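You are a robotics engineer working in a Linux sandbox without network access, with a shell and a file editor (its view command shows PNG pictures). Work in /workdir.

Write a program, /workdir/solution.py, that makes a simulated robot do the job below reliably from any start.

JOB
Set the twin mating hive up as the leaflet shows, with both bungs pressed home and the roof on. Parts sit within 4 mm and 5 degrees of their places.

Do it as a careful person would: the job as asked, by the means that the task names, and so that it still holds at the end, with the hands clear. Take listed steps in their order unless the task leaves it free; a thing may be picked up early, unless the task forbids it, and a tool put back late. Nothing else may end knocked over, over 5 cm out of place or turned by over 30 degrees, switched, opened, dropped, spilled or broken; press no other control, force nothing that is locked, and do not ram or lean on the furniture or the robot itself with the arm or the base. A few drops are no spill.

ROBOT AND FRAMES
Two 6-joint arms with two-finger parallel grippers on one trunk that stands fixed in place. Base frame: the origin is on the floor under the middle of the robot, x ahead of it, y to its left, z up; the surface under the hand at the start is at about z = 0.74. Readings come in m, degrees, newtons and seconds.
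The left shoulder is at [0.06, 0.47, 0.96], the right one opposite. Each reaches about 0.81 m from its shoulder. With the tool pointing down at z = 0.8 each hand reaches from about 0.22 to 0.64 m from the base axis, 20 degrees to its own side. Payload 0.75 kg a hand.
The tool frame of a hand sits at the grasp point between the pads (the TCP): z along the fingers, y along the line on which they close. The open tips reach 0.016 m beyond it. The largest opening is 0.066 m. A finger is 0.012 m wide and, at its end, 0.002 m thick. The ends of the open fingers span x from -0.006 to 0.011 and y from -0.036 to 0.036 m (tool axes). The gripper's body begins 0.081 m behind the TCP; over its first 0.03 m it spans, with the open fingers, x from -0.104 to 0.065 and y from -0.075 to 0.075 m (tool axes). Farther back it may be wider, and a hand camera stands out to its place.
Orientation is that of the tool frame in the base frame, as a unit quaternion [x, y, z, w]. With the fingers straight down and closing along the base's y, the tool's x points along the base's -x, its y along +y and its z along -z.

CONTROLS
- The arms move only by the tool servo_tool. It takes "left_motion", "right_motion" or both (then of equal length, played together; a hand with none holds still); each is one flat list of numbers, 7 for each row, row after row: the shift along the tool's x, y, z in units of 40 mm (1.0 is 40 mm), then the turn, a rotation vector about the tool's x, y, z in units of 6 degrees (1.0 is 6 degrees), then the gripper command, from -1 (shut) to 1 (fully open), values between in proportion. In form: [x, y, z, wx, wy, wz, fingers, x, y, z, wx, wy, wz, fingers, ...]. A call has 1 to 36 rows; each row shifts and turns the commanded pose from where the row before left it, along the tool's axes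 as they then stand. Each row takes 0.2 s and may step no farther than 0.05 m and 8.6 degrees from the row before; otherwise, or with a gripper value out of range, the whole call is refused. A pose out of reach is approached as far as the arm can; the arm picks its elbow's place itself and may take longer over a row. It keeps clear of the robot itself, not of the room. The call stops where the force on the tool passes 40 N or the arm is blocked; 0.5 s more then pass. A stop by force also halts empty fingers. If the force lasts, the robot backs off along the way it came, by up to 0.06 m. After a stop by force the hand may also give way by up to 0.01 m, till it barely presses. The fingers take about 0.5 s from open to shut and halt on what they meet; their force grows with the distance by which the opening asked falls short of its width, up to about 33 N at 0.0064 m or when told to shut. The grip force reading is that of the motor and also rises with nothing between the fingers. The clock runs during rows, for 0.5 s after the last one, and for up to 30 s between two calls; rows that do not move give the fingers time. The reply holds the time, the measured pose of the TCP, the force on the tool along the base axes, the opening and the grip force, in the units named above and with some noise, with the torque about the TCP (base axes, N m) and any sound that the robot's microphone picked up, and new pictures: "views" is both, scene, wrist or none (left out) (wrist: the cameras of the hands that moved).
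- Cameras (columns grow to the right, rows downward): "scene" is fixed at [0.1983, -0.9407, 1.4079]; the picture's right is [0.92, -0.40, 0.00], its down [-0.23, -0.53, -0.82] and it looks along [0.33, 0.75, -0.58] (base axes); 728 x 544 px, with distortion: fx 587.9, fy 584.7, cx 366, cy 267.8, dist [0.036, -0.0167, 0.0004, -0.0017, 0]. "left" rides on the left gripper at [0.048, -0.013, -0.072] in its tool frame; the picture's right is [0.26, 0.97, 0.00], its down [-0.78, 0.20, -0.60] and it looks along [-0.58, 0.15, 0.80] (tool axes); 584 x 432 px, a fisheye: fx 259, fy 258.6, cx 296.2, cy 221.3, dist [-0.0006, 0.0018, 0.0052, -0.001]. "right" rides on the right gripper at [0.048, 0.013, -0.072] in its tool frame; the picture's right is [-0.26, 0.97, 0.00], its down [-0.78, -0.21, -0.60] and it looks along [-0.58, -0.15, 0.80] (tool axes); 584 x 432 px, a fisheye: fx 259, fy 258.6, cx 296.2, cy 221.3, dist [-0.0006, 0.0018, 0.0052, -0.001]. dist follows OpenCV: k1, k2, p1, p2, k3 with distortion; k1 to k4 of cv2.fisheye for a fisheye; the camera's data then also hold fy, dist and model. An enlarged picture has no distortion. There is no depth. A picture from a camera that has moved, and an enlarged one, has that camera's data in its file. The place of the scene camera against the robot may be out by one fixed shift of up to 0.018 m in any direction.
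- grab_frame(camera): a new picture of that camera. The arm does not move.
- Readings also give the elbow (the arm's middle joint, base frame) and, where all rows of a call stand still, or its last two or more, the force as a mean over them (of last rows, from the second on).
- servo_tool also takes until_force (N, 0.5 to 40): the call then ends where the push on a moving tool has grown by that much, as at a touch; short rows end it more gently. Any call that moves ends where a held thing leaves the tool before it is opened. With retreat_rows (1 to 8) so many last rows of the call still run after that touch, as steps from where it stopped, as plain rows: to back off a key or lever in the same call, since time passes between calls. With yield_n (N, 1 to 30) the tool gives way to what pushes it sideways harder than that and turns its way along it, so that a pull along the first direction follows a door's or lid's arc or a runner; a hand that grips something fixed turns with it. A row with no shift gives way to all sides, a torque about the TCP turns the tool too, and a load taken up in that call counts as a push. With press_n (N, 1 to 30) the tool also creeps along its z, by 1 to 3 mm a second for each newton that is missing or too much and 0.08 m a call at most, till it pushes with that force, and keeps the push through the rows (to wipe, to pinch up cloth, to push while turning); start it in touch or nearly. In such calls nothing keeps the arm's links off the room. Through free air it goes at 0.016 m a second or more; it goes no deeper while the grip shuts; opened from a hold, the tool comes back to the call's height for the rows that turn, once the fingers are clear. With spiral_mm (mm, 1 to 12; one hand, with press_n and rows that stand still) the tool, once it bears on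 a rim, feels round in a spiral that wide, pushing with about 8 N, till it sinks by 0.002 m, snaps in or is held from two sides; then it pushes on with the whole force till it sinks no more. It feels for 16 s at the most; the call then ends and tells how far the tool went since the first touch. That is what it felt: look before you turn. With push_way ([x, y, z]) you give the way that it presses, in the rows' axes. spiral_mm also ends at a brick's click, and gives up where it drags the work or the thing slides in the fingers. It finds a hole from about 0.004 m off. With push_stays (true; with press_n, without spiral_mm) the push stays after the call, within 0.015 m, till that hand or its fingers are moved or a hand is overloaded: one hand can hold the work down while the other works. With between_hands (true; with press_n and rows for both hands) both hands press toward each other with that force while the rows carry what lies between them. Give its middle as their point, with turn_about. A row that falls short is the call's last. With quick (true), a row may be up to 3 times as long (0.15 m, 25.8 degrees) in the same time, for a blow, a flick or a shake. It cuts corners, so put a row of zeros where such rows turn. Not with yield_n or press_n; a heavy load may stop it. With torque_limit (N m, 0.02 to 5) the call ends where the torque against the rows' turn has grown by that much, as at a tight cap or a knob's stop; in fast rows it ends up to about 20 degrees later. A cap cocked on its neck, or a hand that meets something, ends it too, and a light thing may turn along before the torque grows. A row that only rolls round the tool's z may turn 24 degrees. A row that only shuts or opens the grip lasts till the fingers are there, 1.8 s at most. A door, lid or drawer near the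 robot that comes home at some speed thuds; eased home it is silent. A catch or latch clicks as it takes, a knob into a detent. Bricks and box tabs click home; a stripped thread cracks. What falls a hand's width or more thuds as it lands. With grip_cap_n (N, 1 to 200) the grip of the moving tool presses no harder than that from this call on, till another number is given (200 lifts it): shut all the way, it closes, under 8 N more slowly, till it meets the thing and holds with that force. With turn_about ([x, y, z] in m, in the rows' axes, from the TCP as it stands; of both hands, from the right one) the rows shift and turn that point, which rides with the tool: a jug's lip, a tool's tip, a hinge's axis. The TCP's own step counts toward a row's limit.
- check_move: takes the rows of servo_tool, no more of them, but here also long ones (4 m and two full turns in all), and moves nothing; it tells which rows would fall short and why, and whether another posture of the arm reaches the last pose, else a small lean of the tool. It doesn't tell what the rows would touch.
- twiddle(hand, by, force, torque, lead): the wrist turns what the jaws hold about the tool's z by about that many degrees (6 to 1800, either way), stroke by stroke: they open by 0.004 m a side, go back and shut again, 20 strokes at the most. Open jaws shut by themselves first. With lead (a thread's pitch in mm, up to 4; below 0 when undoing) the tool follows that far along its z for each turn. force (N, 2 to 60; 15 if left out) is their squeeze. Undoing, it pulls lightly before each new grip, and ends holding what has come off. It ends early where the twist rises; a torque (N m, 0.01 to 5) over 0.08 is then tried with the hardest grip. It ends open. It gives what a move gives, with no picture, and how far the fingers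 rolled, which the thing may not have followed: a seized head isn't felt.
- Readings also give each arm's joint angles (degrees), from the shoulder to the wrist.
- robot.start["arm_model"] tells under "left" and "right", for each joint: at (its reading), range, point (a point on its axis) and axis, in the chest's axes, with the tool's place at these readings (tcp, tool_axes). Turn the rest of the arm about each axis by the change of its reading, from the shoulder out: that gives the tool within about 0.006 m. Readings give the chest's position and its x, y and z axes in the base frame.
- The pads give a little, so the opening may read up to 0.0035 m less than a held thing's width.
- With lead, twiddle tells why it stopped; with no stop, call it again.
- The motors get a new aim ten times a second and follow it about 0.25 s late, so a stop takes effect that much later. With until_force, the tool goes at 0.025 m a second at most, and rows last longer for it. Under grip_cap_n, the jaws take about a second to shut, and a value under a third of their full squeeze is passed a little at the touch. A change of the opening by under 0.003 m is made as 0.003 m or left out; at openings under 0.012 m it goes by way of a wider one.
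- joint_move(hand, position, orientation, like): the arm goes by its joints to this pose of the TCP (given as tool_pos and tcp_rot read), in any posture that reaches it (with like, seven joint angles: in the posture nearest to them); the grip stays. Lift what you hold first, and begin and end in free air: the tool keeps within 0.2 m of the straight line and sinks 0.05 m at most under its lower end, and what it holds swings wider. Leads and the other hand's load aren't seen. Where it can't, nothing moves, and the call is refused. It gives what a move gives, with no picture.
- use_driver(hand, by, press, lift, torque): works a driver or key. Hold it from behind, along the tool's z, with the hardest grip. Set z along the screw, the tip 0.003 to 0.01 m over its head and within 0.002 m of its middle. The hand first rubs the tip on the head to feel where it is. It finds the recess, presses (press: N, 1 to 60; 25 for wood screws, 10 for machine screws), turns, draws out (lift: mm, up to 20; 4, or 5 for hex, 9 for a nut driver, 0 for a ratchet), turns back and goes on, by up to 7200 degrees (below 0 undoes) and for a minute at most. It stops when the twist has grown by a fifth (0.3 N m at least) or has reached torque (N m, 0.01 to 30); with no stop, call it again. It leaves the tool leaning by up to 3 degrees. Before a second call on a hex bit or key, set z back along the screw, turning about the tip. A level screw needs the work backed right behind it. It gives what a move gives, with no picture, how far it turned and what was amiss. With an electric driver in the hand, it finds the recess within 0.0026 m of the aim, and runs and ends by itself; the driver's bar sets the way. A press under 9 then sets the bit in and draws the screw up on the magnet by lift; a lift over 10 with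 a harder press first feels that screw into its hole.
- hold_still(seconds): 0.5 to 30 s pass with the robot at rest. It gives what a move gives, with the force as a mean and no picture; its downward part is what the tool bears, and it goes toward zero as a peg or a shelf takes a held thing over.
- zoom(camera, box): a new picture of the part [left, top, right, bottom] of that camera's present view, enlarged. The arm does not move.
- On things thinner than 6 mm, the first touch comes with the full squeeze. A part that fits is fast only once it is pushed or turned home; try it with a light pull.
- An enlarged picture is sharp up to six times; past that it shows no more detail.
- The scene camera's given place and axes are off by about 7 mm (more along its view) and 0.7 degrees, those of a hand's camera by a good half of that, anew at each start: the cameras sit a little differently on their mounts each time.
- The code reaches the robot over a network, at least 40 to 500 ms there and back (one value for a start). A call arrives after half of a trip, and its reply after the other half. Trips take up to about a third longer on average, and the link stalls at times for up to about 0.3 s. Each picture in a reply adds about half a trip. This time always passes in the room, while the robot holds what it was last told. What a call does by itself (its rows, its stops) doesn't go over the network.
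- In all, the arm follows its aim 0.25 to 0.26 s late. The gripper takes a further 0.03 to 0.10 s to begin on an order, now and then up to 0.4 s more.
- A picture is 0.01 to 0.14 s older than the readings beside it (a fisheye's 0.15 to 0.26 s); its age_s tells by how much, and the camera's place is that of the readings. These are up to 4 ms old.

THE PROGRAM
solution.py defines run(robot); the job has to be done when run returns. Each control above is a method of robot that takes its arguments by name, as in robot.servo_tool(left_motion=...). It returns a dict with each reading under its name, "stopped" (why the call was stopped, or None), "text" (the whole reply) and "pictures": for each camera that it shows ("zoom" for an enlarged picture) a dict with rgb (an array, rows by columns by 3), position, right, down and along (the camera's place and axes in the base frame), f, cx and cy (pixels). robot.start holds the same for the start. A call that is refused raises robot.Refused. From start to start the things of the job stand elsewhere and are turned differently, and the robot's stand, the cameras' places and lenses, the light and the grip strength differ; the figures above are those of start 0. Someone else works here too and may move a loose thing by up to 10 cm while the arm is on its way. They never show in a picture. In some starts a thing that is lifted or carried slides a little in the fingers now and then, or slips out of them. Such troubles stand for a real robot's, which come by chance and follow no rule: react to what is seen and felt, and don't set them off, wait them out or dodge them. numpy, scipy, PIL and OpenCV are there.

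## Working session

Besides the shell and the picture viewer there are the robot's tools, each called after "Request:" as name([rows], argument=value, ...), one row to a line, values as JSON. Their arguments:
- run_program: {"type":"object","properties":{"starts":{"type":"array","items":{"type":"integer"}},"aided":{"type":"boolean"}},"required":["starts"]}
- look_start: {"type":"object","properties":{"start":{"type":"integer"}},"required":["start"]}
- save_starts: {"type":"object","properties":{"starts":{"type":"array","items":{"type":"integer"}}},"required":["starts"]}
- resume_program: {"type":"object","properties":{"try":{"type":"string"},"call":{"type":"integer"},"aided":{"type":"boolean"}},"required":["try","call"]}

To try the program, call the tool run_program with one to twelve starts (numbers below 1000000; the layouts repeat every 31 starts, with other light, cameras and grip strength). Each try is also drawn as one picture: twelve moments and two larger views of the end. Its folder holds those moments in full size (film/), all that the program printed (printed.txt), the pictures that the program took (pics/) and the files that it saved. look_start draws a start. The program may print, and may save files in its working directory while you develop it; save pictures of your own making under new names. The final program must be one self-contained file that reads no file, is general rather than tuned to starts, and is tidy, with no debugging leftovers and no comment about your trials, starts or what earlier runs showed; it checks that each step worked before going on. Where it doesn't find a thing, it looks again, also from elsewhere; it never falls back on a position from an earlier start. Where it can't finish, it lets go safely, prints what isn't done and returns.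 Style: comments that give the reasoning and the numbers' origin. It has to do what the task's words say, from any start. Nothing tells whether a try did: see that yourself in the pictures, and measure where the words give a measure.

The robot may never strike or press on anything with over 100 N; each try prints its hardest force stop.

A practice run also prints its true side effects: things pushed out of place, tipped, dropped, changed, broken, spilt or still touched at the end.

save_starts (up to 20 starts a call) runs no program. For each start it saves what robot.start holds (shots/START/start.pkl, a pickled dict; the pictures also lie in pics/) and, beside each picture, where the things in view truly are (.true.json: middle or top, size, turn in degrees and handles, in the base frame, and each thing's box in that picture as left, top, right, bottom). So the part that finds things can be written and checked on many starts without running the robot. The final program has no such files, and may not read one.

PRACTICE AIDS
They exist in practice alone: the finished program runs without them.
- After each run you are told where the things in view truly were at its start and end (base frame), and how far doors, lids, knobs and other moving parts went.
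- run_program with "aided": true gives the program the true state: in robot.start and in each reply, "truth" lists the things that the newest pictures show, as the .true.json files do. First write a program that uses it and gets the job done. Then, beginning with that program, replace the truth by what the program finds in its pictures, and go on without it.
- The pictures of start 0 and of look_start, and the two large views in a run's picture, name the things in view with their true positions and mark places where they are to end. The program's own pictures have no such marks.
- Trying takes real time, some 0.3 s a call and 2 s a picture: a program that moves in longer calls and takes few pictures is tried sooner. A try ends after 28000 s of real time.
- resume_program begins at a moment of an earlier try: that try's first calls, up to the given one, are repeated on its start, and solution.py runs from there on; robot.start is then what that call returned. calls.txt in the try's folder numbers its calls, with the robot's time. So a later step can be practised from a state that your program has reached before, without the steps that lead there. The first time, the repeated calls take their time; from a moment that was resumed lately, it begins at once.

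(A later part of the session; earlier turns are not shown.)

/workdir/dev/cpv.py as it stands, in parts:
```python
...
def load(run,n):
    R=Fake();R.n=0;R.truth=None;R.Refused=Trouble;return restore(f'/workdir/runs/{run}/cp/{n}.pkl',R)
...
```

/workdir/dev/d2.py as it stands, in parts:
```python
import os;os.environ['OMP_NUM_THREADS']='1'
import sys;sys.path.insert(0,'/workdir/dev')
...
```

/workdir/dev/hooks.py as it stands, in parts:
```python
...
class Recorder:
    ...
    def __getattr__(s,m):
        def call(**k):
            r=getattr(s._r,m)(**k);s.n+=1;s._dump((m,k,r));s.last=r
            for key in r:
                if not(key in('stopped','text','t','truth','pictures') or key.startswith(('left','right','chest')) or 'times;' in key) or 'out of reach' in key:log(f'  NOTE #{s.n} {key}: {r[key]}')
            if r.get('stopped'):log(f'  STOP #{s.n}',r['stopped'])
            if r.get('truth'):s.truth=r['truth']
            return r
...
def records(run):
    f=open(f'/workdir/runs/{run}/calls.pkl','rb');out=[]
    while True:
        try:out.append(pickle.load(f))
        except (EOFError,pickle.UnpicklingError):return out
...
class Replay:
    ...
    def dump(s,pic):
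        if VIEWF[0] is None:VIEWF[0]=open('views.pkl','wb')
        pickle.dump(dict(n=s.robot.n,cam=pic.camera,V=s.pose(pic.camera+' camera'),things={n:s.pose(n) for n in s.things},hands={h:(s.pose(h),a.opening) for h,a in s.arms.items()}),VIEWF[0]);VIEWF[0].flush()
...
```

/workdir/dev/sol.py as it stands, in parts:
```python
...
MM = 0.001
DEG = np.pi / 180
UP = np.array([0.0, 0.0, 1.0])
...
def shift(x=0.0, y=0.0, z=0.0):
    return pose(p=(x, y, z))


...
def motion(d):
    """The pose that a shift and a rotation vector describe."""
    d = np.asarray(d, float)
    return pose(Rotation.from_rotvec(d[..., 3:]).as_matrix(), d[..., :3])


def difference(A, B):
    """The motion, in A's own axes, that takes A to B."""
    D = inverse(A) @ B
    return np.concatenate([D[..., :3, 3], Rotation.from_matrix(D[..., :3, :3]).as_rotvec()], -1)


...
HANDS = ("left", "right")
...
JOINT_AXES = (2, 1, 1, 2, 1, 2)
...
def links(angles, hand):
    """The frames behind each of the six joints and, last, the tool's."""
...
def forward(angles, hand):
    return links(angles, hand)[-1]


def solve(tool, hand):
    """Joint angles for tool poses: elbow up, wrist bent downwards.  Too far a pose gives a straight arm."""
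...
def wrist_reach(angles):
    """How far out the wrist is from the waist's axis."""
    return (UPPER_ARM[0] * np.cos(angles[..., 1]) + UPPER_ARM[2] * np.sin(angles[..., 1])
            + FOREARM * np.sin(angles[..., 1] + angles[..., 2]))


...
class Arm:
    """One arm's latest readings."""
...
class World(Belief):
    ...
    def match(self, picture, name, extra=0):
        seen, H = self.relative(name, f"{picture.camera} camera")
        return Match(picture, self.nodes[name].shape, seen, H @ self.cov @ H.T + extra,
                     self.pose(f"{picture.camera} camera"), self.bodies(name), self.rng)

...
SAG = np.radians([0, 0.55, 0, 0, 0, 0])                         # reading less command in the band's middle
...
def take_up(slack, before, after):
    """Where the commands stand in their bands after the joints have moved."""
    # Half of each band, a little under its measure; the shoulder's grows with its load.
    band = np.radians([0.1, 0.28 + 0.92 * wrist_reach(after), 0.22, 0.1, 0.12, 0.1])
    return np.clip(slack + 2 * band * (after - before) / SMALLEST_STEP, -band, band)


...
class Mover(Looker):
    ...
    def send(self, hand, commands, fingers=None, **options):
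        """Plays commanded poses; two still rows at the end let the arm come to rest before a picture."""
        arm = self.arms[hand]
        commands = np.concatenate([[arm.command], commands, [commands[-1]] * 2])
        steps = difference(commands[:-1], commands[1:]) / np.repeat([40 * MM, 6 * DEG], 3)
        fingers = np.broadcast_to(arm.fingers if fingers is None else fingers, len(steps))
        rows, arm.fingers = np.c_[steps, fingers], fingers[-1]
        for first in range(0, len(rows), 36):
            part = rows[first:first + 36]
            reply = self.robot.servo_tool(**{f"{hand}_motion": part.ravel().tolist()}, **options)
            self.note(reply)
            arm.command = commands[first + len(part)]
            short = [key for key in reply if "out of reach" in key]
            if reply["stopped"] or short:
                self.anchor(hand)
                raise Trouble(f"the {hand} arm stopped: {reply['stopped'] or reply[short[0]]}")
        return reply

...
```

```bash
cd /workdir && dev/lg 025_start2 | awk '/REACH #320/{f=1} f' | head -64; grep -n "#33[3-9]" runs/025_start2/log.txt | cut -c1-160
```

```text
REACH #320 right slide 2 pinch(0 -14 47) w12 tilt59 err(-8 -14 33) yaw50 tilt65/90
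  travel #322 right miss(-1.0 -5.6 13.3) 0.8 q(24 34 107 -108 34 -111) F(4 1 -3) w37.8
 LOSE #325 slide 2 err(-8 -14 33) yaw50 tilt65/90
TROUBLE #325 the slide 2 is not where it was
CHECKPOINT 329 step  real 1449 cpu 353
SEEK ['slide 2']
  travel #332 right miss(4.9 -0.9 -2.8) 1.7 q(-126 16 90 4 60 -1) F(-2 -3 -0) w47.9
CHECKPOINT 334 step  real 1473 cpu 357
DRAWOUT slide 2
 TOUCH right slide 2 tilt22(10.5 -0.7 25.8)
  travel #338 right miss(3.8 -30.1 9.1) 2.4 q(8 49 65 -2 43 8) F(-7 -6 14) w0.0
  NOTE #340 stops so far: 1, the hardest at 40 N
  NOTE #340 stopped in row 8 (right hand): the force on the tool passed its limit at 40 N (the readings are from after the stop); the commanded pose is now the measured o
  STOP #340 stopped in row 8 (right hand): the force on the tool passed its limit at 40 N (the readings are from after the stop); the commanded pose is now the measured o
TROUBLE #340 the right arm stopped: stopped in row 8 (right hand): the force on the tool passed its limit at 40 N (the readings are from after the stop); the commanded po
  NOTE #341 stops so far: 1, the hardest at 40 N
  NOTE #342 stops so far: 1, the hardest at 40 N
  NOTE #343 stops so far: 1, the hardest at 40 N
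  NOTE #344 stops so far: 1, the hardest at 40 N
CHECKPOINT 344 step  real 1513 cpu 365
 LOSE #345 roof err(-27 -72 -0) yaw-4 tilt0/0
 LOSE #345 slide 2 err(12 -34 -0) yaw-44 tilt90/90
CHECKPOINT 345 step  real 1515 cpu 366
SEEK ['roof', 'slide 2']
  NOTE #346 stops so far: 1, the hardest at 40 N
  NOTE #347 stops so far: 1, the hardest at 40 N
  travel #347 right miss(2.9 0.5 -7.8) 2.1 q(-127 16 90 4 60 -1) F(-4 -4 -1) w10.1
CHECKPOINT 350 step  real 1539 cpu 373
REACH #351 right slide 2 pinch(15 -2 31) w3 tilt23 err(-11 -14 16) yaw-78 tilt142/90
  NOTE #352 stops so far: 1, the hardest at 40 N
  NOTE #353 stops so far: 1, the hardest at 40 N
  NOTE #354 stops so far: 1, the hardest at 40 N
  travel #354 right miss(-5.8 -4.5 -13.8) 2.1 q(4 57 47 26 76 150) F(-5 0 1) w13.0
TROUBLE #355 the slide 2 has moved
  NOTE #356 stops so far: 1, the hardest at 40 N
  NOTE #357 stops so far: 1, the hardest at 40 N
  NOTE #358 stops so far: 1, the hardest at 40 N
  NOTE #359 stops so far: 1, the hardest at 40 N
CHECKPOINT 359 step  real 1559 cpu 374
REACH #360 right roof pinch(0 0 57) w20 tilt0 err(-0 -0 -0) yaw0 tilt0/0
  NOTE #361 stops so far: 1, the hardest at 40 N
  NOTE #362 stops so far: 1, the hardest at 40 N
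  NOTE #363 stops so far: 1, the hardest at 40 N
  travel #363 right miss(0.3 0.0 8.3) 0.6 q(1 42 62 3 75 -11) F(8 0 -1) w46.0
  NOTE #365 stops so far: 1, the hardest at 40 N
  NOTE #367 stops so far: 1, the hardest at 40 N
  NOTE #368 stops so far: 1, the hardest at 40 N
 GRIP #368 roof q(1 46 67 3 66 -12) F(-1 0 5) w19.7
   nudge right (0 0 25)
  NOTE #369 stops so far: 1, the hardest at 40 N
  NOTE #370 stops so far: 1, the hardest at 40 N
CHECKPOINT 371 step  real 1585 cpu 376
PUTDOWN right roof
  NOTE #372 stops so far: 1, the hardest at 40 N
  travel #372 right miss(2.3 1.9 10.3) 0.8 q(-13 46 56 4 76 -12) F(-8 2 -3) w19.7
  NOTE #374 stops so far: 1, the hardest at 40 N
  NOTE #375 stops so far: 1, the hardest at 40 N
    press(2,) swayFalse
  NOTE #376 stops so far: 1, the hardest at 40 N
      #376 moved(0.3 -0.2 -1.2) F(-1 0 2) off(481.9 53.6 -99.7)(0.2 0.1 -86.1) sd(
 LETGO #376 q(-13 50 60 3 70 -11) F(-1 0 2) w19.7
  NOTE #377 stops so far: 1, the hardest at 40 N
  NOTE #378 stops so far: 1, the hardest at 40 N
  NOTE #379 stops so far: 1, the hardest at 40 N
730:   find #333 scene f730 slide: [s0.79 f0.99 m1.23 n68 (684 -365)] [s0.70 f1.00 m0.86 n53 (635 -350)] [s0.68 f0.99 m0.72 n56 (623 -363)]
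731:   find #334 scene f4345 slide: [s0.83 f0.99 m1.61 n450 (692 -356)] [s0.74 f0.99 m1.31 n450 (692 -356)] [s0.72 f1.00 m1.24 n450 (676 -370)]
734:   track #335 scene roof True s0.95/2.17 n408 d (-0.0 -0.0 -0.0) (-0.0 0.0 -0.0)
735:   track #335 scene hive True s0.53/0.05 n450 s0.63/0.54 n450 d (-0.9 -3.7 0.0) (-0.0 0.0 1.5)
736:   track #335 scene frame 1 True s0.78/1.10 n89 s0.78/1.18 n86 d (0.2 0.0 -0.1) (-0.0 -0.1 -0.1)
737:   track #335 scene frame 2 True s0.70/0.69 n69 s0.76/0.78 n71 d (-0.0 0.0 0.0) (0.0 -0.0 -0.0)
738:   track #335 scene frame 3 True s0.73/0.89 n74 s0.74/0.96 n80 d (-0.5 -0.6 0.5) (0.1 -0.1 -0.1)
739:   track #335 scene frame 4 True s0.67/0.38 n72 s0.73/0.52 n70 d (-0.2 0.2 0.0) (0.1 0.2 0.2)
740:   track #335 scene cover 1 True s0.83/1.36 n234 s0.83/1.36 n234 d (0.0 0.0 -0.0) (0.0 0.0 0.0)
741:   track #335 scene cover 2 True s0.73/1.13 n197 s0.73/1.15 n197 d (0.0 -0.0 -0.0) (0.0 0.0 0.0)
742:   track #335 scene feeder 1 True s0.76/1.20 n186 s0.75/1.20 n186 d (0.0 -0.0 -0.0) (0.0 -0.0 0.0)
743:   track #335 scene feeder 2 True s0.88/1.19 n95 d (-0.1 0.0 -0.0) (0.0 -0.0 0.1)
744:   track #335 scene divider True s1.00/2.03 n74 d (0.0 0.1 0.1) (-0.0 0.0 -0.0)
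745:   track #335 scene bung 1 True s0.82/1.15 n44 s0.80/1.19 n44 d (-0.0 0.0 -0.0) (0.0 -0.0 0.0)
746:   track #335 scene bung 2 True s0.69/0.58 n36 s0.75/0.79 n36 d (0.2 -0.1 -0.0) (-0.0 0.0 -0.1)
747:   track #335 scene slide 2 True s0.79/1.76 n66 s0.80/1.84 n66 d (0.1 -0.8 -0.4) (0.1 -0.0 0.0)
750:  travel #338 right miss(3.8 -30.1 9.1) 2.4 q(8 49 65 -2 43 8) F(-7 -6 14) w0.0
751:   track #339 right slide 2 True s0.73/1.19 n432 s0.73/1.21 n430 d (1.4 -8.5 -3.3) (0.7 0.3 -0.6)
```

```bash
cd /workdir && cat src/64_looking.py src/75_seeking.py
```

```text
# ---------------------------------------------------------------------------------------------
# Looking: keeping track of the known things, and finding the missing ones.
# ---------------------------------------------------------------------------------------------

# Large things come first, so that they explain their pixels and hide what lies behind them.
INVENTORY = ("roof", "hive", "full rack", "cover 1", "cover 2", "leaflet", "flask", "feeder 1", "feeder 2",
             "standing divider", "slide stand", "slide 1", "slide 2", "bung 1", "bung 2")
ROUGH = ("leaflet", "flask")                    # mere obstacles, with shapes true to some millimetres only
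FIXTURES = ROUGH + ("rack", "divider stand", "slide stand")
# The share of edge points that show: over 0.45 where a thing is, under 0.35 at chance likenesses.
SURE, DOUBTFUL = 0.42, 0.25
LEVEL_PLAY, FREE_PLAY = spread([4, 4, 0], [0, 0, 3]), spread(3, 3)
SEATED_PLAY = spread([1.2, 1.2, 0.7], [0.5, 0.5, 0.8])
SURE_FRONT = 60         # the landing board's whole length, seen twice

Seat = collections.namedtuple("Seat", "base local")


class Looker(World):
    def __init__(self, robot):
        super().__init__(robot)
        # For each thing not in sight: where it was last, and how high over the bench it may lie tumbled.
        self.missing = dict.fromkeys(INVENTORY, (None, 0.0))
        self.seated, self.unchecked, self.front_odds = {}, [], 0
        # Things that only one view has shown so far, and the poses of those that a second view did not bear out.
        self.unconfirmed, self.phantoms = {}, []

    def seat_pose(self, seat):
        return self.pose(seat.base) @ seat.local

    def free_seats(self, kind):
        seats = [Seat("hive", M) for M in SEATS.get(kind, ())]
        if kind == "bung":
            # A bung follows its cover's hole: its 6 mm stem goes into a board whose top is at 10 mm.
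            seats = [Seat(name, shift(z=4 * MM)) for name in self.seated if kind_of(name) == "cover"]
        taken = [self.seat_pose(seat)[:3, 3] for name, seat in self.seated.items() if kind_of(name) == kind]
        return [seat for seat in seats if all(np.linalg.norm(self.seat_pose(seat)[:3, 3] - place) > 0.01 for place in taken)]

    def put(self, name, M, cov, play):
        """play: how the thing may have moved between two looks."""
        self.add(name, None, M, cov, self.shapes[kind_of(name)])
        self.nodes[name].play = play
        self.things.append(name)
        self.missing.pop(name, None)

    def forget(self, name):
        self.things.remove(name)
        self.nodes[name].shape = None

    def lose(self, name):
        """A thing is not where it was believed to be: it was moved, or it fell, maybe onto something."""
        tops = [self.corners(other)[:, 2].max() - TABLE_Z for other in self.things
                if other not in (name, *ROUGH) and ground_gap(self.footprint(name), self.footprint(other)) < 0.02]
        self.missing[name] = self.middle(name), max([0.02, *tops]) * (name != "hive")
        if name in self.unconfirmed:
            self.phantoms.append((kind_of(name), self.pose(name)))
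            self.missing[name] = self.unconfirmed.pop(name)[0]
        self.unseat(name)
        self.forget(name)

    def assume_seated(self, name, seat):
        """Takes a part to be in a seat, until a check says otherwise."""
        self.attach(name, seat.base)
        self.seated[name] = seat
        self.unchecked.append(name)

    def unseat(self, name):
        self.seated.pop(name, None)
        self.unchecked = [other for other in self.unchecked if other != name]

    def level(self, name):
        """A thing that stands upright has its foot in the bench's plane."""
        M, H = self.relative(name, None)
        flat = standing(M[0, 3], M[1, 3], TABLE_Z, yaw_of(M))
        self.update(H[2:5], difference(M, flat)[2:5], spread(0.3, 0.1)[2:5, 2:5])
        self.nodes[name].play = LEVEL_PLAY

    def enter(self, name, match, tumbled):
        """Takes a thing that was found into the belief."""
        M = match.found
        if tumbled:
            self.unconfirmed[name] = self.missing[name], match.view[:3, 3]
            self.put(name, M, spread(50, 20), FREE_PLAY)
        else:
            self.put(name, standing(M[0, 3], M[1, 3], TABLE_Z, yaw_of(M)), spread([50, 50, 0.3], [0.1, 0.1, 20]), LEVEL_PLAY)
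        self.absorb(name, match, spread(8, 1.5) * (name in ROUGH))
        for number, (kind, place) in enumerate(GROUPS.get(name, ())):
            part = f"frame {number}" if kind == "frame" else kind
            self.put(part, np.eye(4), spread([1.5, 1, 0.3], [0.5, 0.3, 0.7]) * bool(number), FREE_PLAY if number else LEVEL_PLAY)
            self.nodes[part].parent, self.nodes[part].local = name, pose(p=np.array(place) * MM)
            self.attach(part, None)
        if name in GROUPS:
            self.forget(name)
        if kind_of(name) in RESTS:
            self.bench_seen |= ground_gap(footprint(BENCH_GRID[:, :, None]), self.footprint(name)) < 0.01
        if name == "hive":
            self.front_odds = 0
            self.weigh_front(match.picture)
        elif "hive" in self.things:
            for (base, local), turned in itertools.product(self.free_seats(kind_of(name)), likenesses(kind_of(name))):
                distance, angle = gap(self.pose(base) @ local @ turned, M)
                if distance < 6 * MM and angle < 10 * DEG and name not in self.seated:
                    self.assume_seated(name, Seat(base, local @ turned))

    def discover(self, camera):
        """Looks for the missing things in a camera's whole view."""
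        whole = Search(self, self.shoot(camera))
        self.see_fingers(whole.picture)
        whole.map_bench()
        for name, (_, height) in list(self.missing.items()):
            for tumbled in (max(height, 0.02),) if kind_of(name) == "slide" else sorted({0.0, height}):
                if name in self.missing:
                    self.pick_out(whole, name, tumbled)

    def pick_out(self, whole, name, tumbled):
        """Tests the best guesses for a thing, each in an enlarged picture."""
        kind, shape, tried = kind_of(name), self.shapes[kind_of(name)], []
        # A slide may also stand in either slot of its stand, and a part that got lost may be in a seat.
        hints = [self.pose("slide stand") @ turned @ placed(x, 0, 8, -90) for x in (-28.8, 31.7) for turned in (np.eye(4), HALF_TURN)
                 if kind == "slide" and "slide stand" in self.things]
        place = self.missing[name][0]
        if place is not None and "hive" in self.things:
            hints += [self.seat_pose(seat) for seat in self.free_seats(kind)]

        def odds(match):
            return match.merit - (0 if place is None else np.linalg.norm(match.found[:3, 3] - place) / 0.2)

        for guess in sorted(whole.find(kind, tumbled, hints), key=odds, reverse=True):
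            middle = apply(guess.found, shape.centre)
            if (guess.support < DOUBTFUL or guess.filled < 0.4 or len(tried) == 3
                    or any(np.linalg.norm(middle - other) < shape.radius / 2 for other in tried)):
                continue
            tried.append(middle)
            close = self.shoot(whole.picture.camera, apply(guess.found, shape.corners), 0.02)
            matches = Search(self, close).find(kind, tumbled, [guess.found, *hints])
            if matches and matches[0].filled > 0.55 and matches[0].support > (DOUBTFUL if name in ROUGH else SURE):
                self.enter(name, matches[0], tumbled)
                return

    def see_fingers(self, picture):
        """The fingers' outlines tell how the camera sits on its hand."""
        for name in (f"{picture.camera} finger 0", f"{picture.camera} finger 2"):
            if name in self.nodes:
                match = self.match(picture, name)
                if match.count >= 30 and match.support > 0.6:
                    self.absorb(name, match, spread(0.2, 0.3))

    def track(self, picture, name):
        """True if the thing shows near its believed pose, False if it is gone, None if the picture cannot tell."""
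        play = self.nodes[name].play
        match = self.match(picture, name)
        if match.count < 25:
            return None
        # The worse the match, the farther afield a better one is sought.
        moved = 0
        for enough, scale in ((0.85, 1), (0.55, 12)):
            if match.support < enough:
                other = self.match(picture, name, scale * play)
                if other.count > 0.7 * match.count and other.score > match.score + 0.25:
                    match, moved = other, scale
        # Seen from close by, the hive's shaded inside loses its colour; its many edges tell enough.
        filled = 1.0 if name == "hive" else match.fill(COLOURS[kind_of(name)], self.bench[picture.camera])
        if match.support < SURE or filled < 0.4:
            return False if match.count > 60 and (match.support < DOUBTFUL or filled < 0.4) else None
        self.loosen(name, 4 * moved * play)
        self.absorb(name, match)
        if name in self.unconfirmed and np.linalg.norm(match.view[:3, 3] - self.unconfirmed[name][1]) > 0.1:
            del self.unconfirmed[name]
        return True

    def weigh_front(self, picture):
        """The landing board tells the hive's front from its back: it shows green where the bench would show."""
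        node, view = self.nodes["hive"], self.pose(f"{picture.camera} camera")
        for side in (-1, 1):
            spots = apply(inverse(view) @ self.pose("hive"), np.linspace((-125, side * 87, 4), (125, side * 87, 4), 30) * MM)
            pixels = picture.project(spots)
            shown = picture.inside(pixels) & (trace(self.bodies(), view, picture.rays(pixels))[0] > spots[:, 2] - 0.015)
            labels = paint_labels(picture.colours(pixels[None]), self.bench[picture.camera])[0, shown]
            self.front_odds -= side * (np.sum(labels == GREEN) - np.sum(labels == BENCH))
        if self.front_odds < 0:
            H = np.zeros((6, len(self.cov)))
            H[:, node.index] = adjoint(HALF_TURN)
            self.front_odds, node.local = -self.front_odds, node.local @ HALF_TURN
            self.carry("hive", H)

    def look(self, camera, names, points=None):
        """One picture of some points, or of the whole view; tells for each thing what track does."""
        picture = self.shoot(camera, points)
        self.see_fingers(picture)
        seen = {name: self.track(picture, name) for name in names}
        if seen.get("hive") and self.front_odds < SURE_FRONT:
            self.weigh_front(picture)
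        return seen


# ---------------------------------------------------------------------------------------------
# Looking about with the hands' cameras.
# ---------------------------------------------------------------------------------------------

class Seeker(Mover):
    def view_from(self, hand, target, distance, preferred):
        """A free hand pose whose camera looks at a point from near a direction, or None."""
        count, rng = 1500, self.rng
        R = (turn(2, rng.uniform(-np.pi, np.pi, count)) @ turn(0, np.pi + rng.uniform(0.1, 1.0, count))
             @ turn(2, rng.uniform(-np.pi, np.pi, count)))
        cameras = pose(R, target - distance * R[:, :, 2])
        tools = cameras @ inverse(self.nodes[f"{hand} camera"].local)
        angles = solve(tools, hand)
        cost = strain(angles) + 0.3 * abs(angles[:, [3, 5]]).sum(1) - 4 * R[:, :, 2] @ unit(preferred)
        best = np.argsort(cost)[:60]
        room = clearance(tools[best], *self.surroundings(hand))
        # Things not yet found are no taller than this, the flask and the leaflet apart.
        best = best[(room > 0.02) & np.isfinite(cost[best]) & (tools[best, 2, 3] > TABLE_Z + 0.16)]
        return tools[best[0]] if len(best) else None

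    def review(self, camera, names):
        """Looks at things; those that are gone become missing."""
        for name, seen in self.look(camera, names).items():
            if seen is False:
                self.lose(name)

    def unseated(self):
        return [name for name in self.around(*ROUGH) if name not in self.seated]

    def look_from(self, hand, tool):
        self.rest(OTHER_HAND[hand])
        self.travel(hand, tool)
        if self.arms[hand].fingers < 1:
            self.set_opening(hand, FULL_OPENING)
        self.look(hand, self.unseated())
        if self.missing:
            self.discover(hand)

    def survey(self):
        """The first look round.  Seeing the same things through all three cameras also ties these together."""
        for hand in HANDS:
            self.rest(hand)
        self.discover("scene")
        for hand, (x, y) in itertools.product(HANDS, ((0.45, 0.35), (0.5, 0.08))):
            tool = self.view_from(hand, np.array([x, -y * SIDE[hand], 0.76]), 0.36, [0.6, 0.2 * SIDE[hand], -1])
            if tool is not None:
                with contextlib.suppress(Trouble):
                    self.look_from(hand, tool)

    def in_view(self, view, spots, bodies, widest):
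        seen = apply(inverse(view), spots)
        shown = np.flatnonzero(unit(seen)[:, 2] > np.cos(widest))
        return shown[trace(bodies, view, seen[shown] / seen[shown, 2:])[0] > seen[shown, 2] - 0.01]

    def close_up(self, name):
        """Brings a hand's camera to where it sees most of a thing; returns that hand, if there is one."""
        shape, choices = self.nodes[name].shape, []
        spots, things = apply(self.pose(name), shape.points[::10]), self.solids(self.around())
        for hand, _ in itertools.product(HANDS, range(8)):
            tool = self.view_from(hand, self.middle(name), 0.17 + shape.radius, self.rng.normal(size=3) - UP)
            if tool is not None:
                view = tool @ self.nodes[f"{hand} camera"].local
                shown = self.in_view(view, spots, things + self.hand_bodies(tool, FULL_OPENING)[:2], 0.55)
                choices.append((len(shown) * self.rng.uniform(0.8, 1), hand, tool))
        if not choices:
            return None
        _, hand, tool = max(choices, key=lambda choice: choice[0])
        self.rest(OTHER_HAND[hand])
        self.travel(hand, tool)
        self.set_opening(hand, FULL_OPENING)
        return hand

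    def seek(self, wanted, views=8):
        """Looks for things through the scene camera, then from wherever a hand sees most of what is left."""
        for hand in HANDS:
            self.rest(hand)
        self.discover("scene")
        low, high = self.bench_span(SURE_BENCH)
        spots = BENCH_GRID[::2, ::2].reshape(-1, 3)
        spots = spots[((spots[:, :2] > low) & (spots[:, :2] < high)).all(1) & (spots[:, 0] < 0.8)]
        odds, things = np.ones(len(spots)), self.solids(self.around())
        # Each spot is lifted onto whatever stands there, as seen from far above.
        above = pose(turn(0, np.pi), (0.5, 0, TABLE_Z + 5))
        seen = apply(inverse(above), spots)
        spots[:, 2] = above[2, 3] + 0.01 - trace(things, above, seen / seen[:, 2:])[0]
        for place, _ in self.missing.values():
            if place is not None:
                odds += 60 * np.exp(-0.5 * (np.linalg.norm((spots - place)[:, :2], axis=1) / 0.08) ** 2)
        odds[self.in_view(self.pose("scene camera"), spots, self.bodies(), 0.55)] *= 0.2
        for _ in range(views):
            if not any(name in self.missing for name in wanted):
                return
            choices = []
            for target, hand in itertools.product(self.rng.choice(spots, 10, p=odds / odds.sum()), HANDS):
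                tool = None if self.arms[hand].load else self.view_from(hand, target, 0.3, self.rng.normal(size=3) - 2 * UP)
                if tool is not None:
                    view = tool @ self.nodes[f"{hand} camera"].local
                    shown = self.in_view(view, spots, things + self.hand_bodies(tool, self.arms[hand].opening)[:2], 0.55)
                    choices.append((hand, tool, shown[np.linalg.norm(spots[shown] - view[:3, 3], axis=1) < 0.42]))
            if choices:
                hand, tool, shown = max(choices, key=lambda choice: odds[choice[2]].sum())
                odds[shown] *= 0.15
                self.look_from(hand, tool)
        # Nothing else was found, so a pose that was rejected may have been right after all.
        if any(name in self.missing for name in wanted):
            self.phantoms = []
```

```bash
cd /workdir && python - <<'EOF'
import re,glob,numpy as np
rows=[]
for f in sorted(glob.glob('runs/02[45]_*/log.txt')):
    prev={}
    for l in open(f):
        m=re.match(r'\s+travel #(\d+) (\w+) miss\(([^)]*)\) (\S+) q\(([^)]*)\) F\(([^)]*)\)',l)
        if m:
            rows.append((f[5:16],int(m[1]),m[2],*map(float,m[3].split()),*map(float,m[5].split()),*map(float,m[6].split())))
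z=np.array([r[5] for r in rows]);print(len(z),np.histogram(z,np.arange(-22,30,3)))
xy=np.array([np.hypot(r[3],r[4]) for r in rows]);print(np.percentile(xy,[50,90,97,100]))
for r in rows:
    if r[5]<-4:print(r)
EOF
```

```text
224 (array([ 0,  2,  6, 10, 10,  2, 13, 17, 32, 71, 41,  6,  7,  2,  1,  1,  3]), array([-22, -19, -16, -13, -10,  -7,  -4,  -1,   2,   5,   8,  11,  14,
        17,  20,  23,  26,  29]))
[ 2.33773174  7.96461734 14.60477206 43.54882318]
('025_start13', 3, 'right', -0.1, 5.0, -12.3, -125.0, 16.0, 90.0, -0.0, 61.0, -0.0, -2.0, -4.0, 0.0)
('025_start13', 58, 'right', 1.7, 8.9, -11.1, -125.0, 16.0, 91.0, -2.0, 60.0, -1.0, 4.0, 4.0, -0.0)
('025_start13', 183, 'right', 3.5, 3.7, -12.0, -125.0, 17.0, 89.0, -2.0, 61.0, -1.0, -1.0, -0.0, -2.0)
('025_start13', 250, 'right', -2.6, -8.2, -8.6, 62.0, 46.0, 69.0, -7.0, 82.0, -16.0, 0.0, -2.0, 2.0)
('025_start13', 362, 'right', 5.6, 2.2, -10.3, -124.0, 17.0, 89.0, -2.0, 62.0, -1.0, 2.0, 5.0, -1.0)
('025_start13', 445, 'right', -0.1, 4.1, -16.6, -125.0, 18.0, 89.0, -2.0, 61.0, -1.0, -3.0, -5.0, 0.0)
('025_start16', 3, 'right', 1.2, 4.2, -8.7, -125.0, 16.0, 90.0, 0.0, 61.0, -0.0, 0.0, 1.0, 1.0)
('025_start16', 32, 'right', 2.8, 3.1, -9.7, -125.0, 16.0, 90.0, 0.0, 62.0, -2.0, -4.0, -5.0, -0.0)
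('025_start16', 77, 'right', 6.5, -24.1, -11.7, 37.0, 37.0, 79.0, -31.0, 37.0, -131.0, -5.0, -6.0, 3.0)
('025_start16', 519, 'right', -0.6, 5.2, -15.7, -125.0, 16.0, 91.0, 0.0, 61.0, -2.0, 3.0, 3.0, 0.0)
('025_start16', 534, 'right', -0.7, -2.9, -13.9, 57.0, 13.0, 89.0, 50.0, 44.0, -82.0, 2.0, 2.0, -2.0)
('025_start16', 611, 'left', -4.2, 1.5, -4.3, -34.0, 62.0, 35.0, -62.0, 62.0, 83.0, -8.0, 5.0, 1.0)
('025_start16', 630, 'right', -5.8, -4.7, -7.8, 20.0, 41.0, 77.0, 7.0, 61.0, 110.0, -2.0, -1.0, 1.0)
('025_start16', 676, 'right', 0.6, 6.5, -14.4, -126.0, 16.0, 91.0, 1.0, 61.0, -2.0, -3.0, -3.0, -0.0)
('025_start16', 677, 'left', 0.7, 3.3, -7.3, -31.0, 57.0, 50.0, -78.0, 65.0, -114.0, -3.0, 2.0, 2.0)
('025_start16', 694, 'right', -5.9, -0.1, -17.8, 19.0, 46.0, 50.0, 29.0, 56.0, 122.0, -7.0, -3.0, 0.0)
('025_start16', 701, 'right', 4.7, 0.7, -14.4, -125.0, 16.0, 91.0, 1.0, 61.0, -2.0, -3.0, -4.0, 0.0)
('025_start16', 785, 'right', -0.1, 4.9, -9.4, -126.0, 16.0, 90.0, 1.0, 61.0, -3.0, -3.0, -4.0, 1.0)
('025_start16', 817, 'right', 6.4, 1.1, -10.9, -125.0, 16.0, 91.0, 1.0, 61.0, -2.0, -3.0, -5.0, -0.0)
('025_start2/', 3, 'right', 2.1, 4.0, -8.3, -125.0, 16.0, 90.0, 0.0, 61.0, -0.0, 0.0, 0.0, 2.0)
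('025_start2/', 57, 'right', 2.7, 5.3, -10.2, -126.0, 16.0, 90.0, 3.0, 60.0, -1.0, 2.0, 3.0, -0.0)
('025_start2/', 88, 'right', -7.6, -5.8, -11.4, 17.0, 53.0, 66.0, -34.0, 52.0, -111.0, -7.0, -2.0, 2.0)
('025_start2/', 114, 'right', 3.6, -0.9, -10.4, -126.0, 17.0, 89.0, 5.0, 60.0, -1.0, -3.0, -4.0, 0.0)
('025_start2/', 120, 'right', -7.8, -7.0, -11.2, 11.0, 40.0, 85.0, -7.0, 42.0, -141.0, -3.0, -1.0, 2.0)
('025_start2/', 172, 'right', 5.3, -0.2, -8.5, -126.0, 16.0, 90.0, 4.0, 60.0, -1.0, -4.0, -6.0, -0.0)
('025_start2/', 178, 'right', -8.8, -3.3, -7.0, 9.0, 57.0, 51.0, 0.0, 74.0, -74.0, -8.0, -1.0, 1.0)
('025_start2/', 198, 'right', 3.5, 2.4, -9.9, -126.0, 16.0, 90.0, 4.0, 60.0, -1.0, -3.0, -3.0, 1.0)
('025_start2/', 204, 'right', -11.5, -1.7, -15.3, 13.0, 45.0, 80.0, -17.0, 39.0, -133.0, -4.0, -1.0, 2.0)
('025_start2/', 347, 'right', 2.9, 0.5, -7.8, -127.0, 16.0, 90.0, 4.0, 60.0, -1.0, -4.0, -4.0, -1.0)
('025_start2/', 354, 'right', -5.8, -4.5, -13.8, 4.0, 57.0, 47.0, 26.0, 76.0, 150.0, -5.0, 0.0, 1.0)
```

```bash
cd /workdir && cat src/10_geometry.py | sed -n 1,95p | grep -v '^$' | head -90; sed -n 1,75p src/60_world.py
```

```text
# ---------------------------------------------------------------------------------------------
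# Rigid motions.  A pose is a 4 x 4 matrix; a small motion is (shift, rotation vector).
# ---------------------------------------------------------------------------------------------
MM = 0.001
DEG = np.pi / 180
UP = np.array([0.0, 0.0, 1.0])
def unit(v):
    v = np.asarray(v, float)
    return v / np.maximum(np.linalg.norm(v, axis=-1, keepdims=True), 1e-12)
def pose(R=None, p=None):
    """A pose, or a stack of poses, from rotations and places."""
    R = np.eye(3) if R is None else np.asarray(R, float)
    p = np.zeros(3) if p is None else np.asarray(p, float)
    M = np.zeros(np.broadcast_shapes(R.shape[:-2], p.shape[:-1]) + (4, 4))
    M[..., :3, :3], M[..., :3, 3], M[..., 3, 3] = R, p, 1
    return M
def turn(axis, angle):
    """Rotation(s) about the x (0), y (1) or z (2) axis."""
    c, s = np.cos(angle), np.sin(angle)
    R = np.zeros(np.shape(angle) + (3, 3))
    i, j = (axis + 1) % 3, (axis + 2) % 3
    R[..., axis, axis], R[..., i, i], R[..., j, j], R[..., i, j], R[..., j, i] = 1, c, c, -s, s
    return R
def shift(x=0.0, y=0.0, z=0.0):
    return pose(p=(x, y, z))
def standing(x, y, z, yaw):
    """The pose of an upright thing."""
    return pose(turn(2, yaw), np.stack(np.broadcast_arrays(x, y, z), -1))
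HALF_TURN = standing(0, 0, 0, np.pi)
def yaw_of(M):
    return np.arctan2(M[..., 1, 0], M[..., 0, 0])
def wrap(angle):
    return (angle + np.pi) % (2 * np.pi) - np.pi
def inverse(M):
    R = np.swapaxes(M[..., :3, :3], -1, -2)
    return pose(R, -(R @ M[..., :3, 3:])[..., 0])
def apply(M, points):
    return points @ np.swapaxes(M[..., :3, :3], -1, -2) + M[..., None, :3, 3].reshape(
        M.shape[:-2] + (1,) * (np.ndim(points) > 1) + (3,))
def motion(d):
    """The pose that a shift and a rotation vector describe."""
    d = np.asarray(d, float)
    return pose(Rotation.from_rotvec(d[..., 3:]).as_matrix(), d[..., :3])
def difference(A, B):
    """The motion, in A's own axes, that takes A to B."""
    D = inverse(A) @ B
    return np.concatenate([D[..., :3, 3], Rotation.from_matrix(D[..., :3, :3]).as_rotvec()], -1)
def gap(A, B):
    """Distance and angle between two poses."""
    d = difference(A, B)
    return np.linalg.norm(d[..., :3], axis=-1), np.linalg.norm(d[..., 3:], axis=-1)
def blend(A, B, fractions):
    """Poses on the straight way from A to B."""
    return A @ motion(np.outer(fractions, difference(A, B)))
def skew(v):
    return np.cross(np.eye(3), v)
def adjoint(M):
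    """Turns a small motion in M's own axes into the same motion in the base frame."""
    R = M[:3, :3]
    return np.block([[R, skew(M[:3, 3]) @ R], [np.zeros((3, 3)), R]])


# ---------------------------------------------------------------------------------------------
# The world as the program knows it: the robot's readings, the belief, and looking at things.
# ---------------------------------------------------------------------------------------------

# A hand truly lies off its reading by the joints' zero errors, a shift of the arm's foot, a shift
# of the fingers and some sag.  These constants are learnt while looking; here are their spreads.
ARM_CONSTANTS = np.r_[np.array([1.3, 0.8, 1.0, 2.5, 1.3, 1.5]) * DEG, [3.5 * MM] * 3, [0.4 * DEG] * 3,
                      [1.5 * MM] * 3, [0.7 * DEG] * 3]
ARM_REST = spread(0.9, 0.25)        # what the constants leave unexplained; it changes with the posture
READING_NOISE = spread(0.15, 0.06)
BENCH_GRID = np.stack(np.meshgrid(np.arange(0.15, 1.05, 0.01), np.arange(-0.9, 0.85, 0.01), TABLE_Z, indexing="ij"), -1)[:, :, 0]


def arm_error(angles, hand):
    """How the arm's constants move the tool, in its own axes."""
    J, frames = jacobian(angles, hand), links(angles, hand)
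    # Gravity bends the elbow and the wrist as the lever of the hand's weight about each of them.
    levers = [np.cross(frames[6][:3, 3] - frames[j][:3, 3], -UP) @ frames[j][:3, JOINT_AXES[j]] / length
              for j, length in ((2, 0.5), (3, 0.2), (4, 0.2))]
    return np.hstack([J, adjoint(inverse(frames[6]) @ pose(p=shoulder(hand))), np.eye(6)[:, :3], J[:, 2:5] * levers])


def camera_pose(data):
    axes = np.array([data["right"], data["down"], data["along"]]).T
    return pose(Rotation.from_matrix(axes).as_matrix(), data["position"])


def kind_of(name):
    return name.rstrip(" 0123456789")


class Arm:
    """One arm's latest readings."""

    def __init__(self, hand, reply):
        self.hand = hand
        self.note(reply)

    def note(self, reply):
        self.read = pose(Rotation.from_quat(reply[f"{self.hand}_tcp_rot"]).as_matrix(), reply[f"{self.hand}_tool_pos"])
        self.angles = solve(self.read, self.hand)
        self.opening = reply[f"{self.hand}_grip_width"]
        self.force = np.array(reply[f"{self.hand}_wrist_force"])


class World(Belief):
    def __init__(self, robot):
        super().__init__()
        self.robot, self.rng = robot, np.random.default_rng(0)
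        self.shapes, self.robot_shapes = make_shapes(), make_robot_shapes()
        self.things, self.bench_seen, self.heard = [], np.zeros(BENCH_GRID.shape[:2], bool), ""
        self.bench = {camera: np.array([4.7, 0.31, 0.27]) for camera in robot.start["pictures"]}
        self.lenses = {camera: (data["f"], np.array([data["cx"], data["cy"]]), np.array(data["rgb"].shape[1::-1]))
                       for camera, data in robot.start["pictures"].items()}
        # The cameras' spreads are those that the robot's description gives.
        self.add("scene camera", None, camera_pose(robot.start["pictures"]["scene"]), spread([9, 9, 12], 0.6))
        self.arms = {hand: Arm(hand, robot.start) for hand in HANDS}
        for hand, arm in self.arms.items():
            self.add(f"{hand} constants", None, np.zeros(len(ARM_CONSTANTS)), np.diag(ARM_CONSTANTS ** 2))
            self.add(hand, None, arm.read, np.zeros((6, 6)))
            self.follow(hand, arm.read, arm.angles, 0)
            mount = inverse(arm.read) @ camera_pose(robot.start["pictures"][hand])
            self.add(f"{hand} camera", hand, mount, spread([2.8, 2.8, 3.8], 0.3))
            self.set_fingers(hand)

    def follow(self, hand, read_before, angles_before, kept):
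        """Moves a hand's node to its new reading; only the share `kept` of its unexplained error stays."""
        arm, node, constants = self.arms[hand], self.nodes[hand], self.nodes[f"{hand} constants"]
        change = arm_error(arm.angles, hand) - kept * arm_error(angles_before, hand)
        node.local = arm.read @ motion(kept * difference(read_before, node.local) + change @ constants.local)
        H = np.zeros((6, len(self.cov)))
        H[:, node.index], H[:, constants.index] = kept * np.eye(6), change
        self.carry(hand, H)
```

```bash
cd /workdir/dev && cat > j7.py <<'EOF'
import os;os.environ['OMP_NUM_THREADS']='1'
from sol import *
from hooks import *
import glob
from scipy.optimize import least_squares
D=[]
for run in sorted(os.path.basename(p) for p in glob.glob('/workdir/runs/02[25]_*')):
    R=records(run)
    for h in HANDS:
        q=lambda r:Arm(h,r).angles
        q0=q(R[0][2]);slack=np.zeros(6);T=np.eye(4);qs,ss=q0,slack;prevF=0;ok=True
        for n,(m,k,r) in enumerate(R[1:],1):
            if m!='servo_tool' or f'{h}_motion' not in k:continue
            rows=np.array(k[f'{h}_motion']).reshape(-1,7)
            steps=motion(rows[:,:6]*np.repeat([40*MM,6*DEG],3))
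            C=forward(q0-SAG+slack,h);a=solve(C,h)
            for S in steps:
                C=C@S;T=T@S;b=solve(C,h);slack=take_up(slack,a,b);a=b
            q1=q(r);F=np.linalg.norm(r[f'{h}_wrist_force'])
            ok=ok and not r['stopped'] and 'press_n' not in k and F<11 and not any('out of reach' in x for x in r)
            if len(rows)<36:
                if ok and np.linalg.norm(T[:3,3])>0.12 and n>4:D.append((run,h,qs,ss,T,q1,slack,r[f'{h}_grip_width']))
                T=np.eye(4);qs,ss=q1,slack;ok=F<11 and 'press_n' not in k
            q0=q1
pickle.dump(D,open('j7.pkl','wb'));print(len(D))
EOF
python j7.py; cat > j8.py <<'EOF'
import os;os.environ['OMP_NUM_THREADS']='1'
from sol import *
from hooks import *
from scipy.optimize import least_squares
D=pickle.load(open('j7.pkl','rb'))
q0,s0,T,q1,s1=[np.array([d[i] for d in D]) for i in (2,3,4,5,6)]
def levers(q):
    fr=links(q,'left');c=(fr[4]@shift(z=.09))[:,:3,3]
    return np.stack([np.sum(np.cross(c-fr[j][:,:3,3],-UP)*fr[j][:,:3,JOINT_AXES[j]],1)/l for j,l in ((1,.5),(2,.3),(3,.09),(4,.09))],1)
L0,L1=levers(q0),levers(q1)
def sag(p,L,mode):
    s=np.zeros((len(L),6));s[:,1]=p[0]
    if mode>=1:s[:,2]=p[1];s[:,4]=p[2]
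    if mode>=2:s[:,1:5]+=L*p[3:7]
    return s*DEG
def res(p,mode):
    k=p[7]
    A=forward(q0-sag(p,L0,mode)+k*s0,'left')@T;B=forward(q1-sag(p,L1,mode)+k*s1,'left')
    return np.c_[(A-B)[:,:3,3]/MM,difference(B,A)[:,3:]/DEG*3]
def rep(t,r):print(t,'rms',np.sqrt((r**2).mean(0)).round(1),'z pct',np.percentile(r[:,2],[0,2,10,50,90,98,100]).round(0),'xy',np.percentile(np.hypot(r[:,0],r[:,1]),[50,90,98]).round(0))
p0=np.array([.55,0,0,0,0,0,0,1]);rep('now',res(p0,0))
for mode in (0,1,2):
    s=least_squares(lambda p:res(p,mode).ravel(),p0,loss='soft_l1',f_scale=3);print(s.x.round(2));rep(mode,res(s.x,mode))
for run in sorted({d[0] for d in D}):
  for h in HANDS:
    m=np.array([d[0]==run and d[1]==h for d in D])
    if m.sum()>8:
        s=least_squares(lambda p:res(np.r_[p,np.zeros(4),1],1)[m].ravel(),p0[:3],loss='soft_l1',f_scale=3);print(run,h,m.sum(),s.x.round(2),s.x.sum().round(2))
EOF
python j8.py
```

```text
496
now rms [2.5 3.1 7.8 1.9 2.8 1.3] z pct [-8. -4. -1.  4. 13. 20. 26.] xy [3. 6. 9.]
[ 1.3  -0.56 -0.    0.    0.    0.    0.    0.93]
0 rms [2.4 3.3 3.6 1.2 1.5 1.1] z pct [-12.  -6.  -4.  -0.   5.  10.  18.] xy [3. 6. 8.]
[0.94 0.34 0.04 0.04 0.   0.   0.   0.89]
1 rms [2.2 2.1 3.9 1.2 1.5 1.1] z pct [-12.  -6.  -4.  -0.   6.   9.  18.] xy [2. 4. 6.]
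[-0.48  0.36 -0.01  1.57  0.05  0.41  0.24  1.04]
2 rms [2.1 1.8 3.  0.9 1.  0.9] z pct [-13.  -6.  -3.   0.   3.   6.  19.] xy [2. 4. 6.]
022_start11 left 31 [0.84 0.32 0.05] 1.22
022_start11 right 18 [0.93 0.25 0.02] 1.2
022_start12 left 21 [0.64 0.27 0.14] 1.05
022_start12 right 43 [0.88 0.34 0.06] 1.28
022_start13 left 27 [0.92 0.17 0.17] 1.26
022_start13 right 13 [ 0.89  0.75 -0.29] 1.35
022_start16 left 34 [0.92 0.3  0.06] 1.28
022_start16 right 36 [0.88 0.39 0.12] 1.39
022_start2 left 33 [0.84 0.23 0.16] 1.23
022_start2 right 13 [0.94 0.28 0.17] 1.4
022_start8 left 83 [1.08 0.13 0.07] 1.28
022_start8 right 24 [ 0.93  0.44 -0.04] 1.33
025_start12 right 12 [ 0.97  0.35 -0.17] 1.15
025_start13 left 19 [0.79 0.27 0.04] 1.11
025_start13 right 18 [ 1.07  0.43 -0.08] 1.42
025_start16 left 16 [1.04 0.21 0.04] 1.29
025_start16 right 25 [1.15 0.35 0.01] 1.51
025_start2 right 18 [1.11 0.32 0.14] 1.57
```

```bash
cd /workdir/dev && cat > j9.py <<'EOF'
exec(open('j8.py').read().split('def levers')[0])
def levers(q):
    fr=links(q,'left');c=fr[6][:,:3,3]
    return np.stack([np.sum(np.cross(c-fr[j][:,:3,3],-UP)*fr[j][:,:3,JOINT_AXES[j]],1) for j in range(6)],1)
L0,L1=levers(q0),levers(q1)
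def rep(t,r):print(t,'rms',np.sqrt((r**2).mean(0)).round(1),'z pct',np.percentile(r[:,2],[0,2,10,50,90,98,100]).round(0),'xy',np.percentile(np.hypot(r[:,0],r[:,1]),[50,90,98]).round(0))
def go(sag,n):
    def res(p):
        A=forward(q0-sag(p,L0,q0)*DEG+s0,'left')@T;B=forward(q1-sag(p,L1,q1)*DEG+s1,'left')
        return np.c_[(A-B)[:,:3,3]/MM,difference(B,A)[:,3:]/DEG*3]
    s=least_squares(lambda p:res(p).ravel(),np.zeros(n),loss='soft_l1',f_scale=3);print(s.x.round(2));rep('',res(s.x))
go(lambda p,L,q:L*np.r_[0,p[:4],0],4)
go(lambda p,L,q:L*np.r_[0,p[:4],0]+np.r_[0,p[4:6],0,0,0],6)
go(lambda p,L,q:L*np.r_[0,p[:4],0]+np.outer(wrist_reach(q),np.r_[0,p[4:6],0,0,0]),6)
EOF
python j9.py; grep -n "SAG" ../src/*.py
```

```text
[2.1  0.99 1.99 0.39]
 rms [2.1 2.  3.2 1.  1.2 0.9] z pct [-13.  -7.  -4.  -0.   4.   7.  18.] xy [2. 4. 6.]
[ 2.8  -0.94  2.07  1.62 -0.43  0.7 ]
 rms [2.1 1.9 3.1 1.  1.1 0.9] z pct [-14.  -6.  -3.  -0.   3.   7.  18.] xy [2. 4. 6.]
[0.27 0.3  2.02 1.33 1.83 0.76]
 rms [2.1 1.8 2.9 0.9 1.  0.9] z pct [-13.  -6.  -3.  -0.   3.   6.  19.] xy [2. 4. 6.]
../src/70_motion.py:9:SAG = np.radians([0, 0.55, 0, 0, 0, 0])                         # reading less command in the band's middle
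../src/70_motion.py:66:        arm.command = forward(arm.angles - SAG + arm.slack, hand)
../src/70_motion.py:105:            commands.append(angles + arm.slack + lead - afresh * share * (lead + SAG))
```

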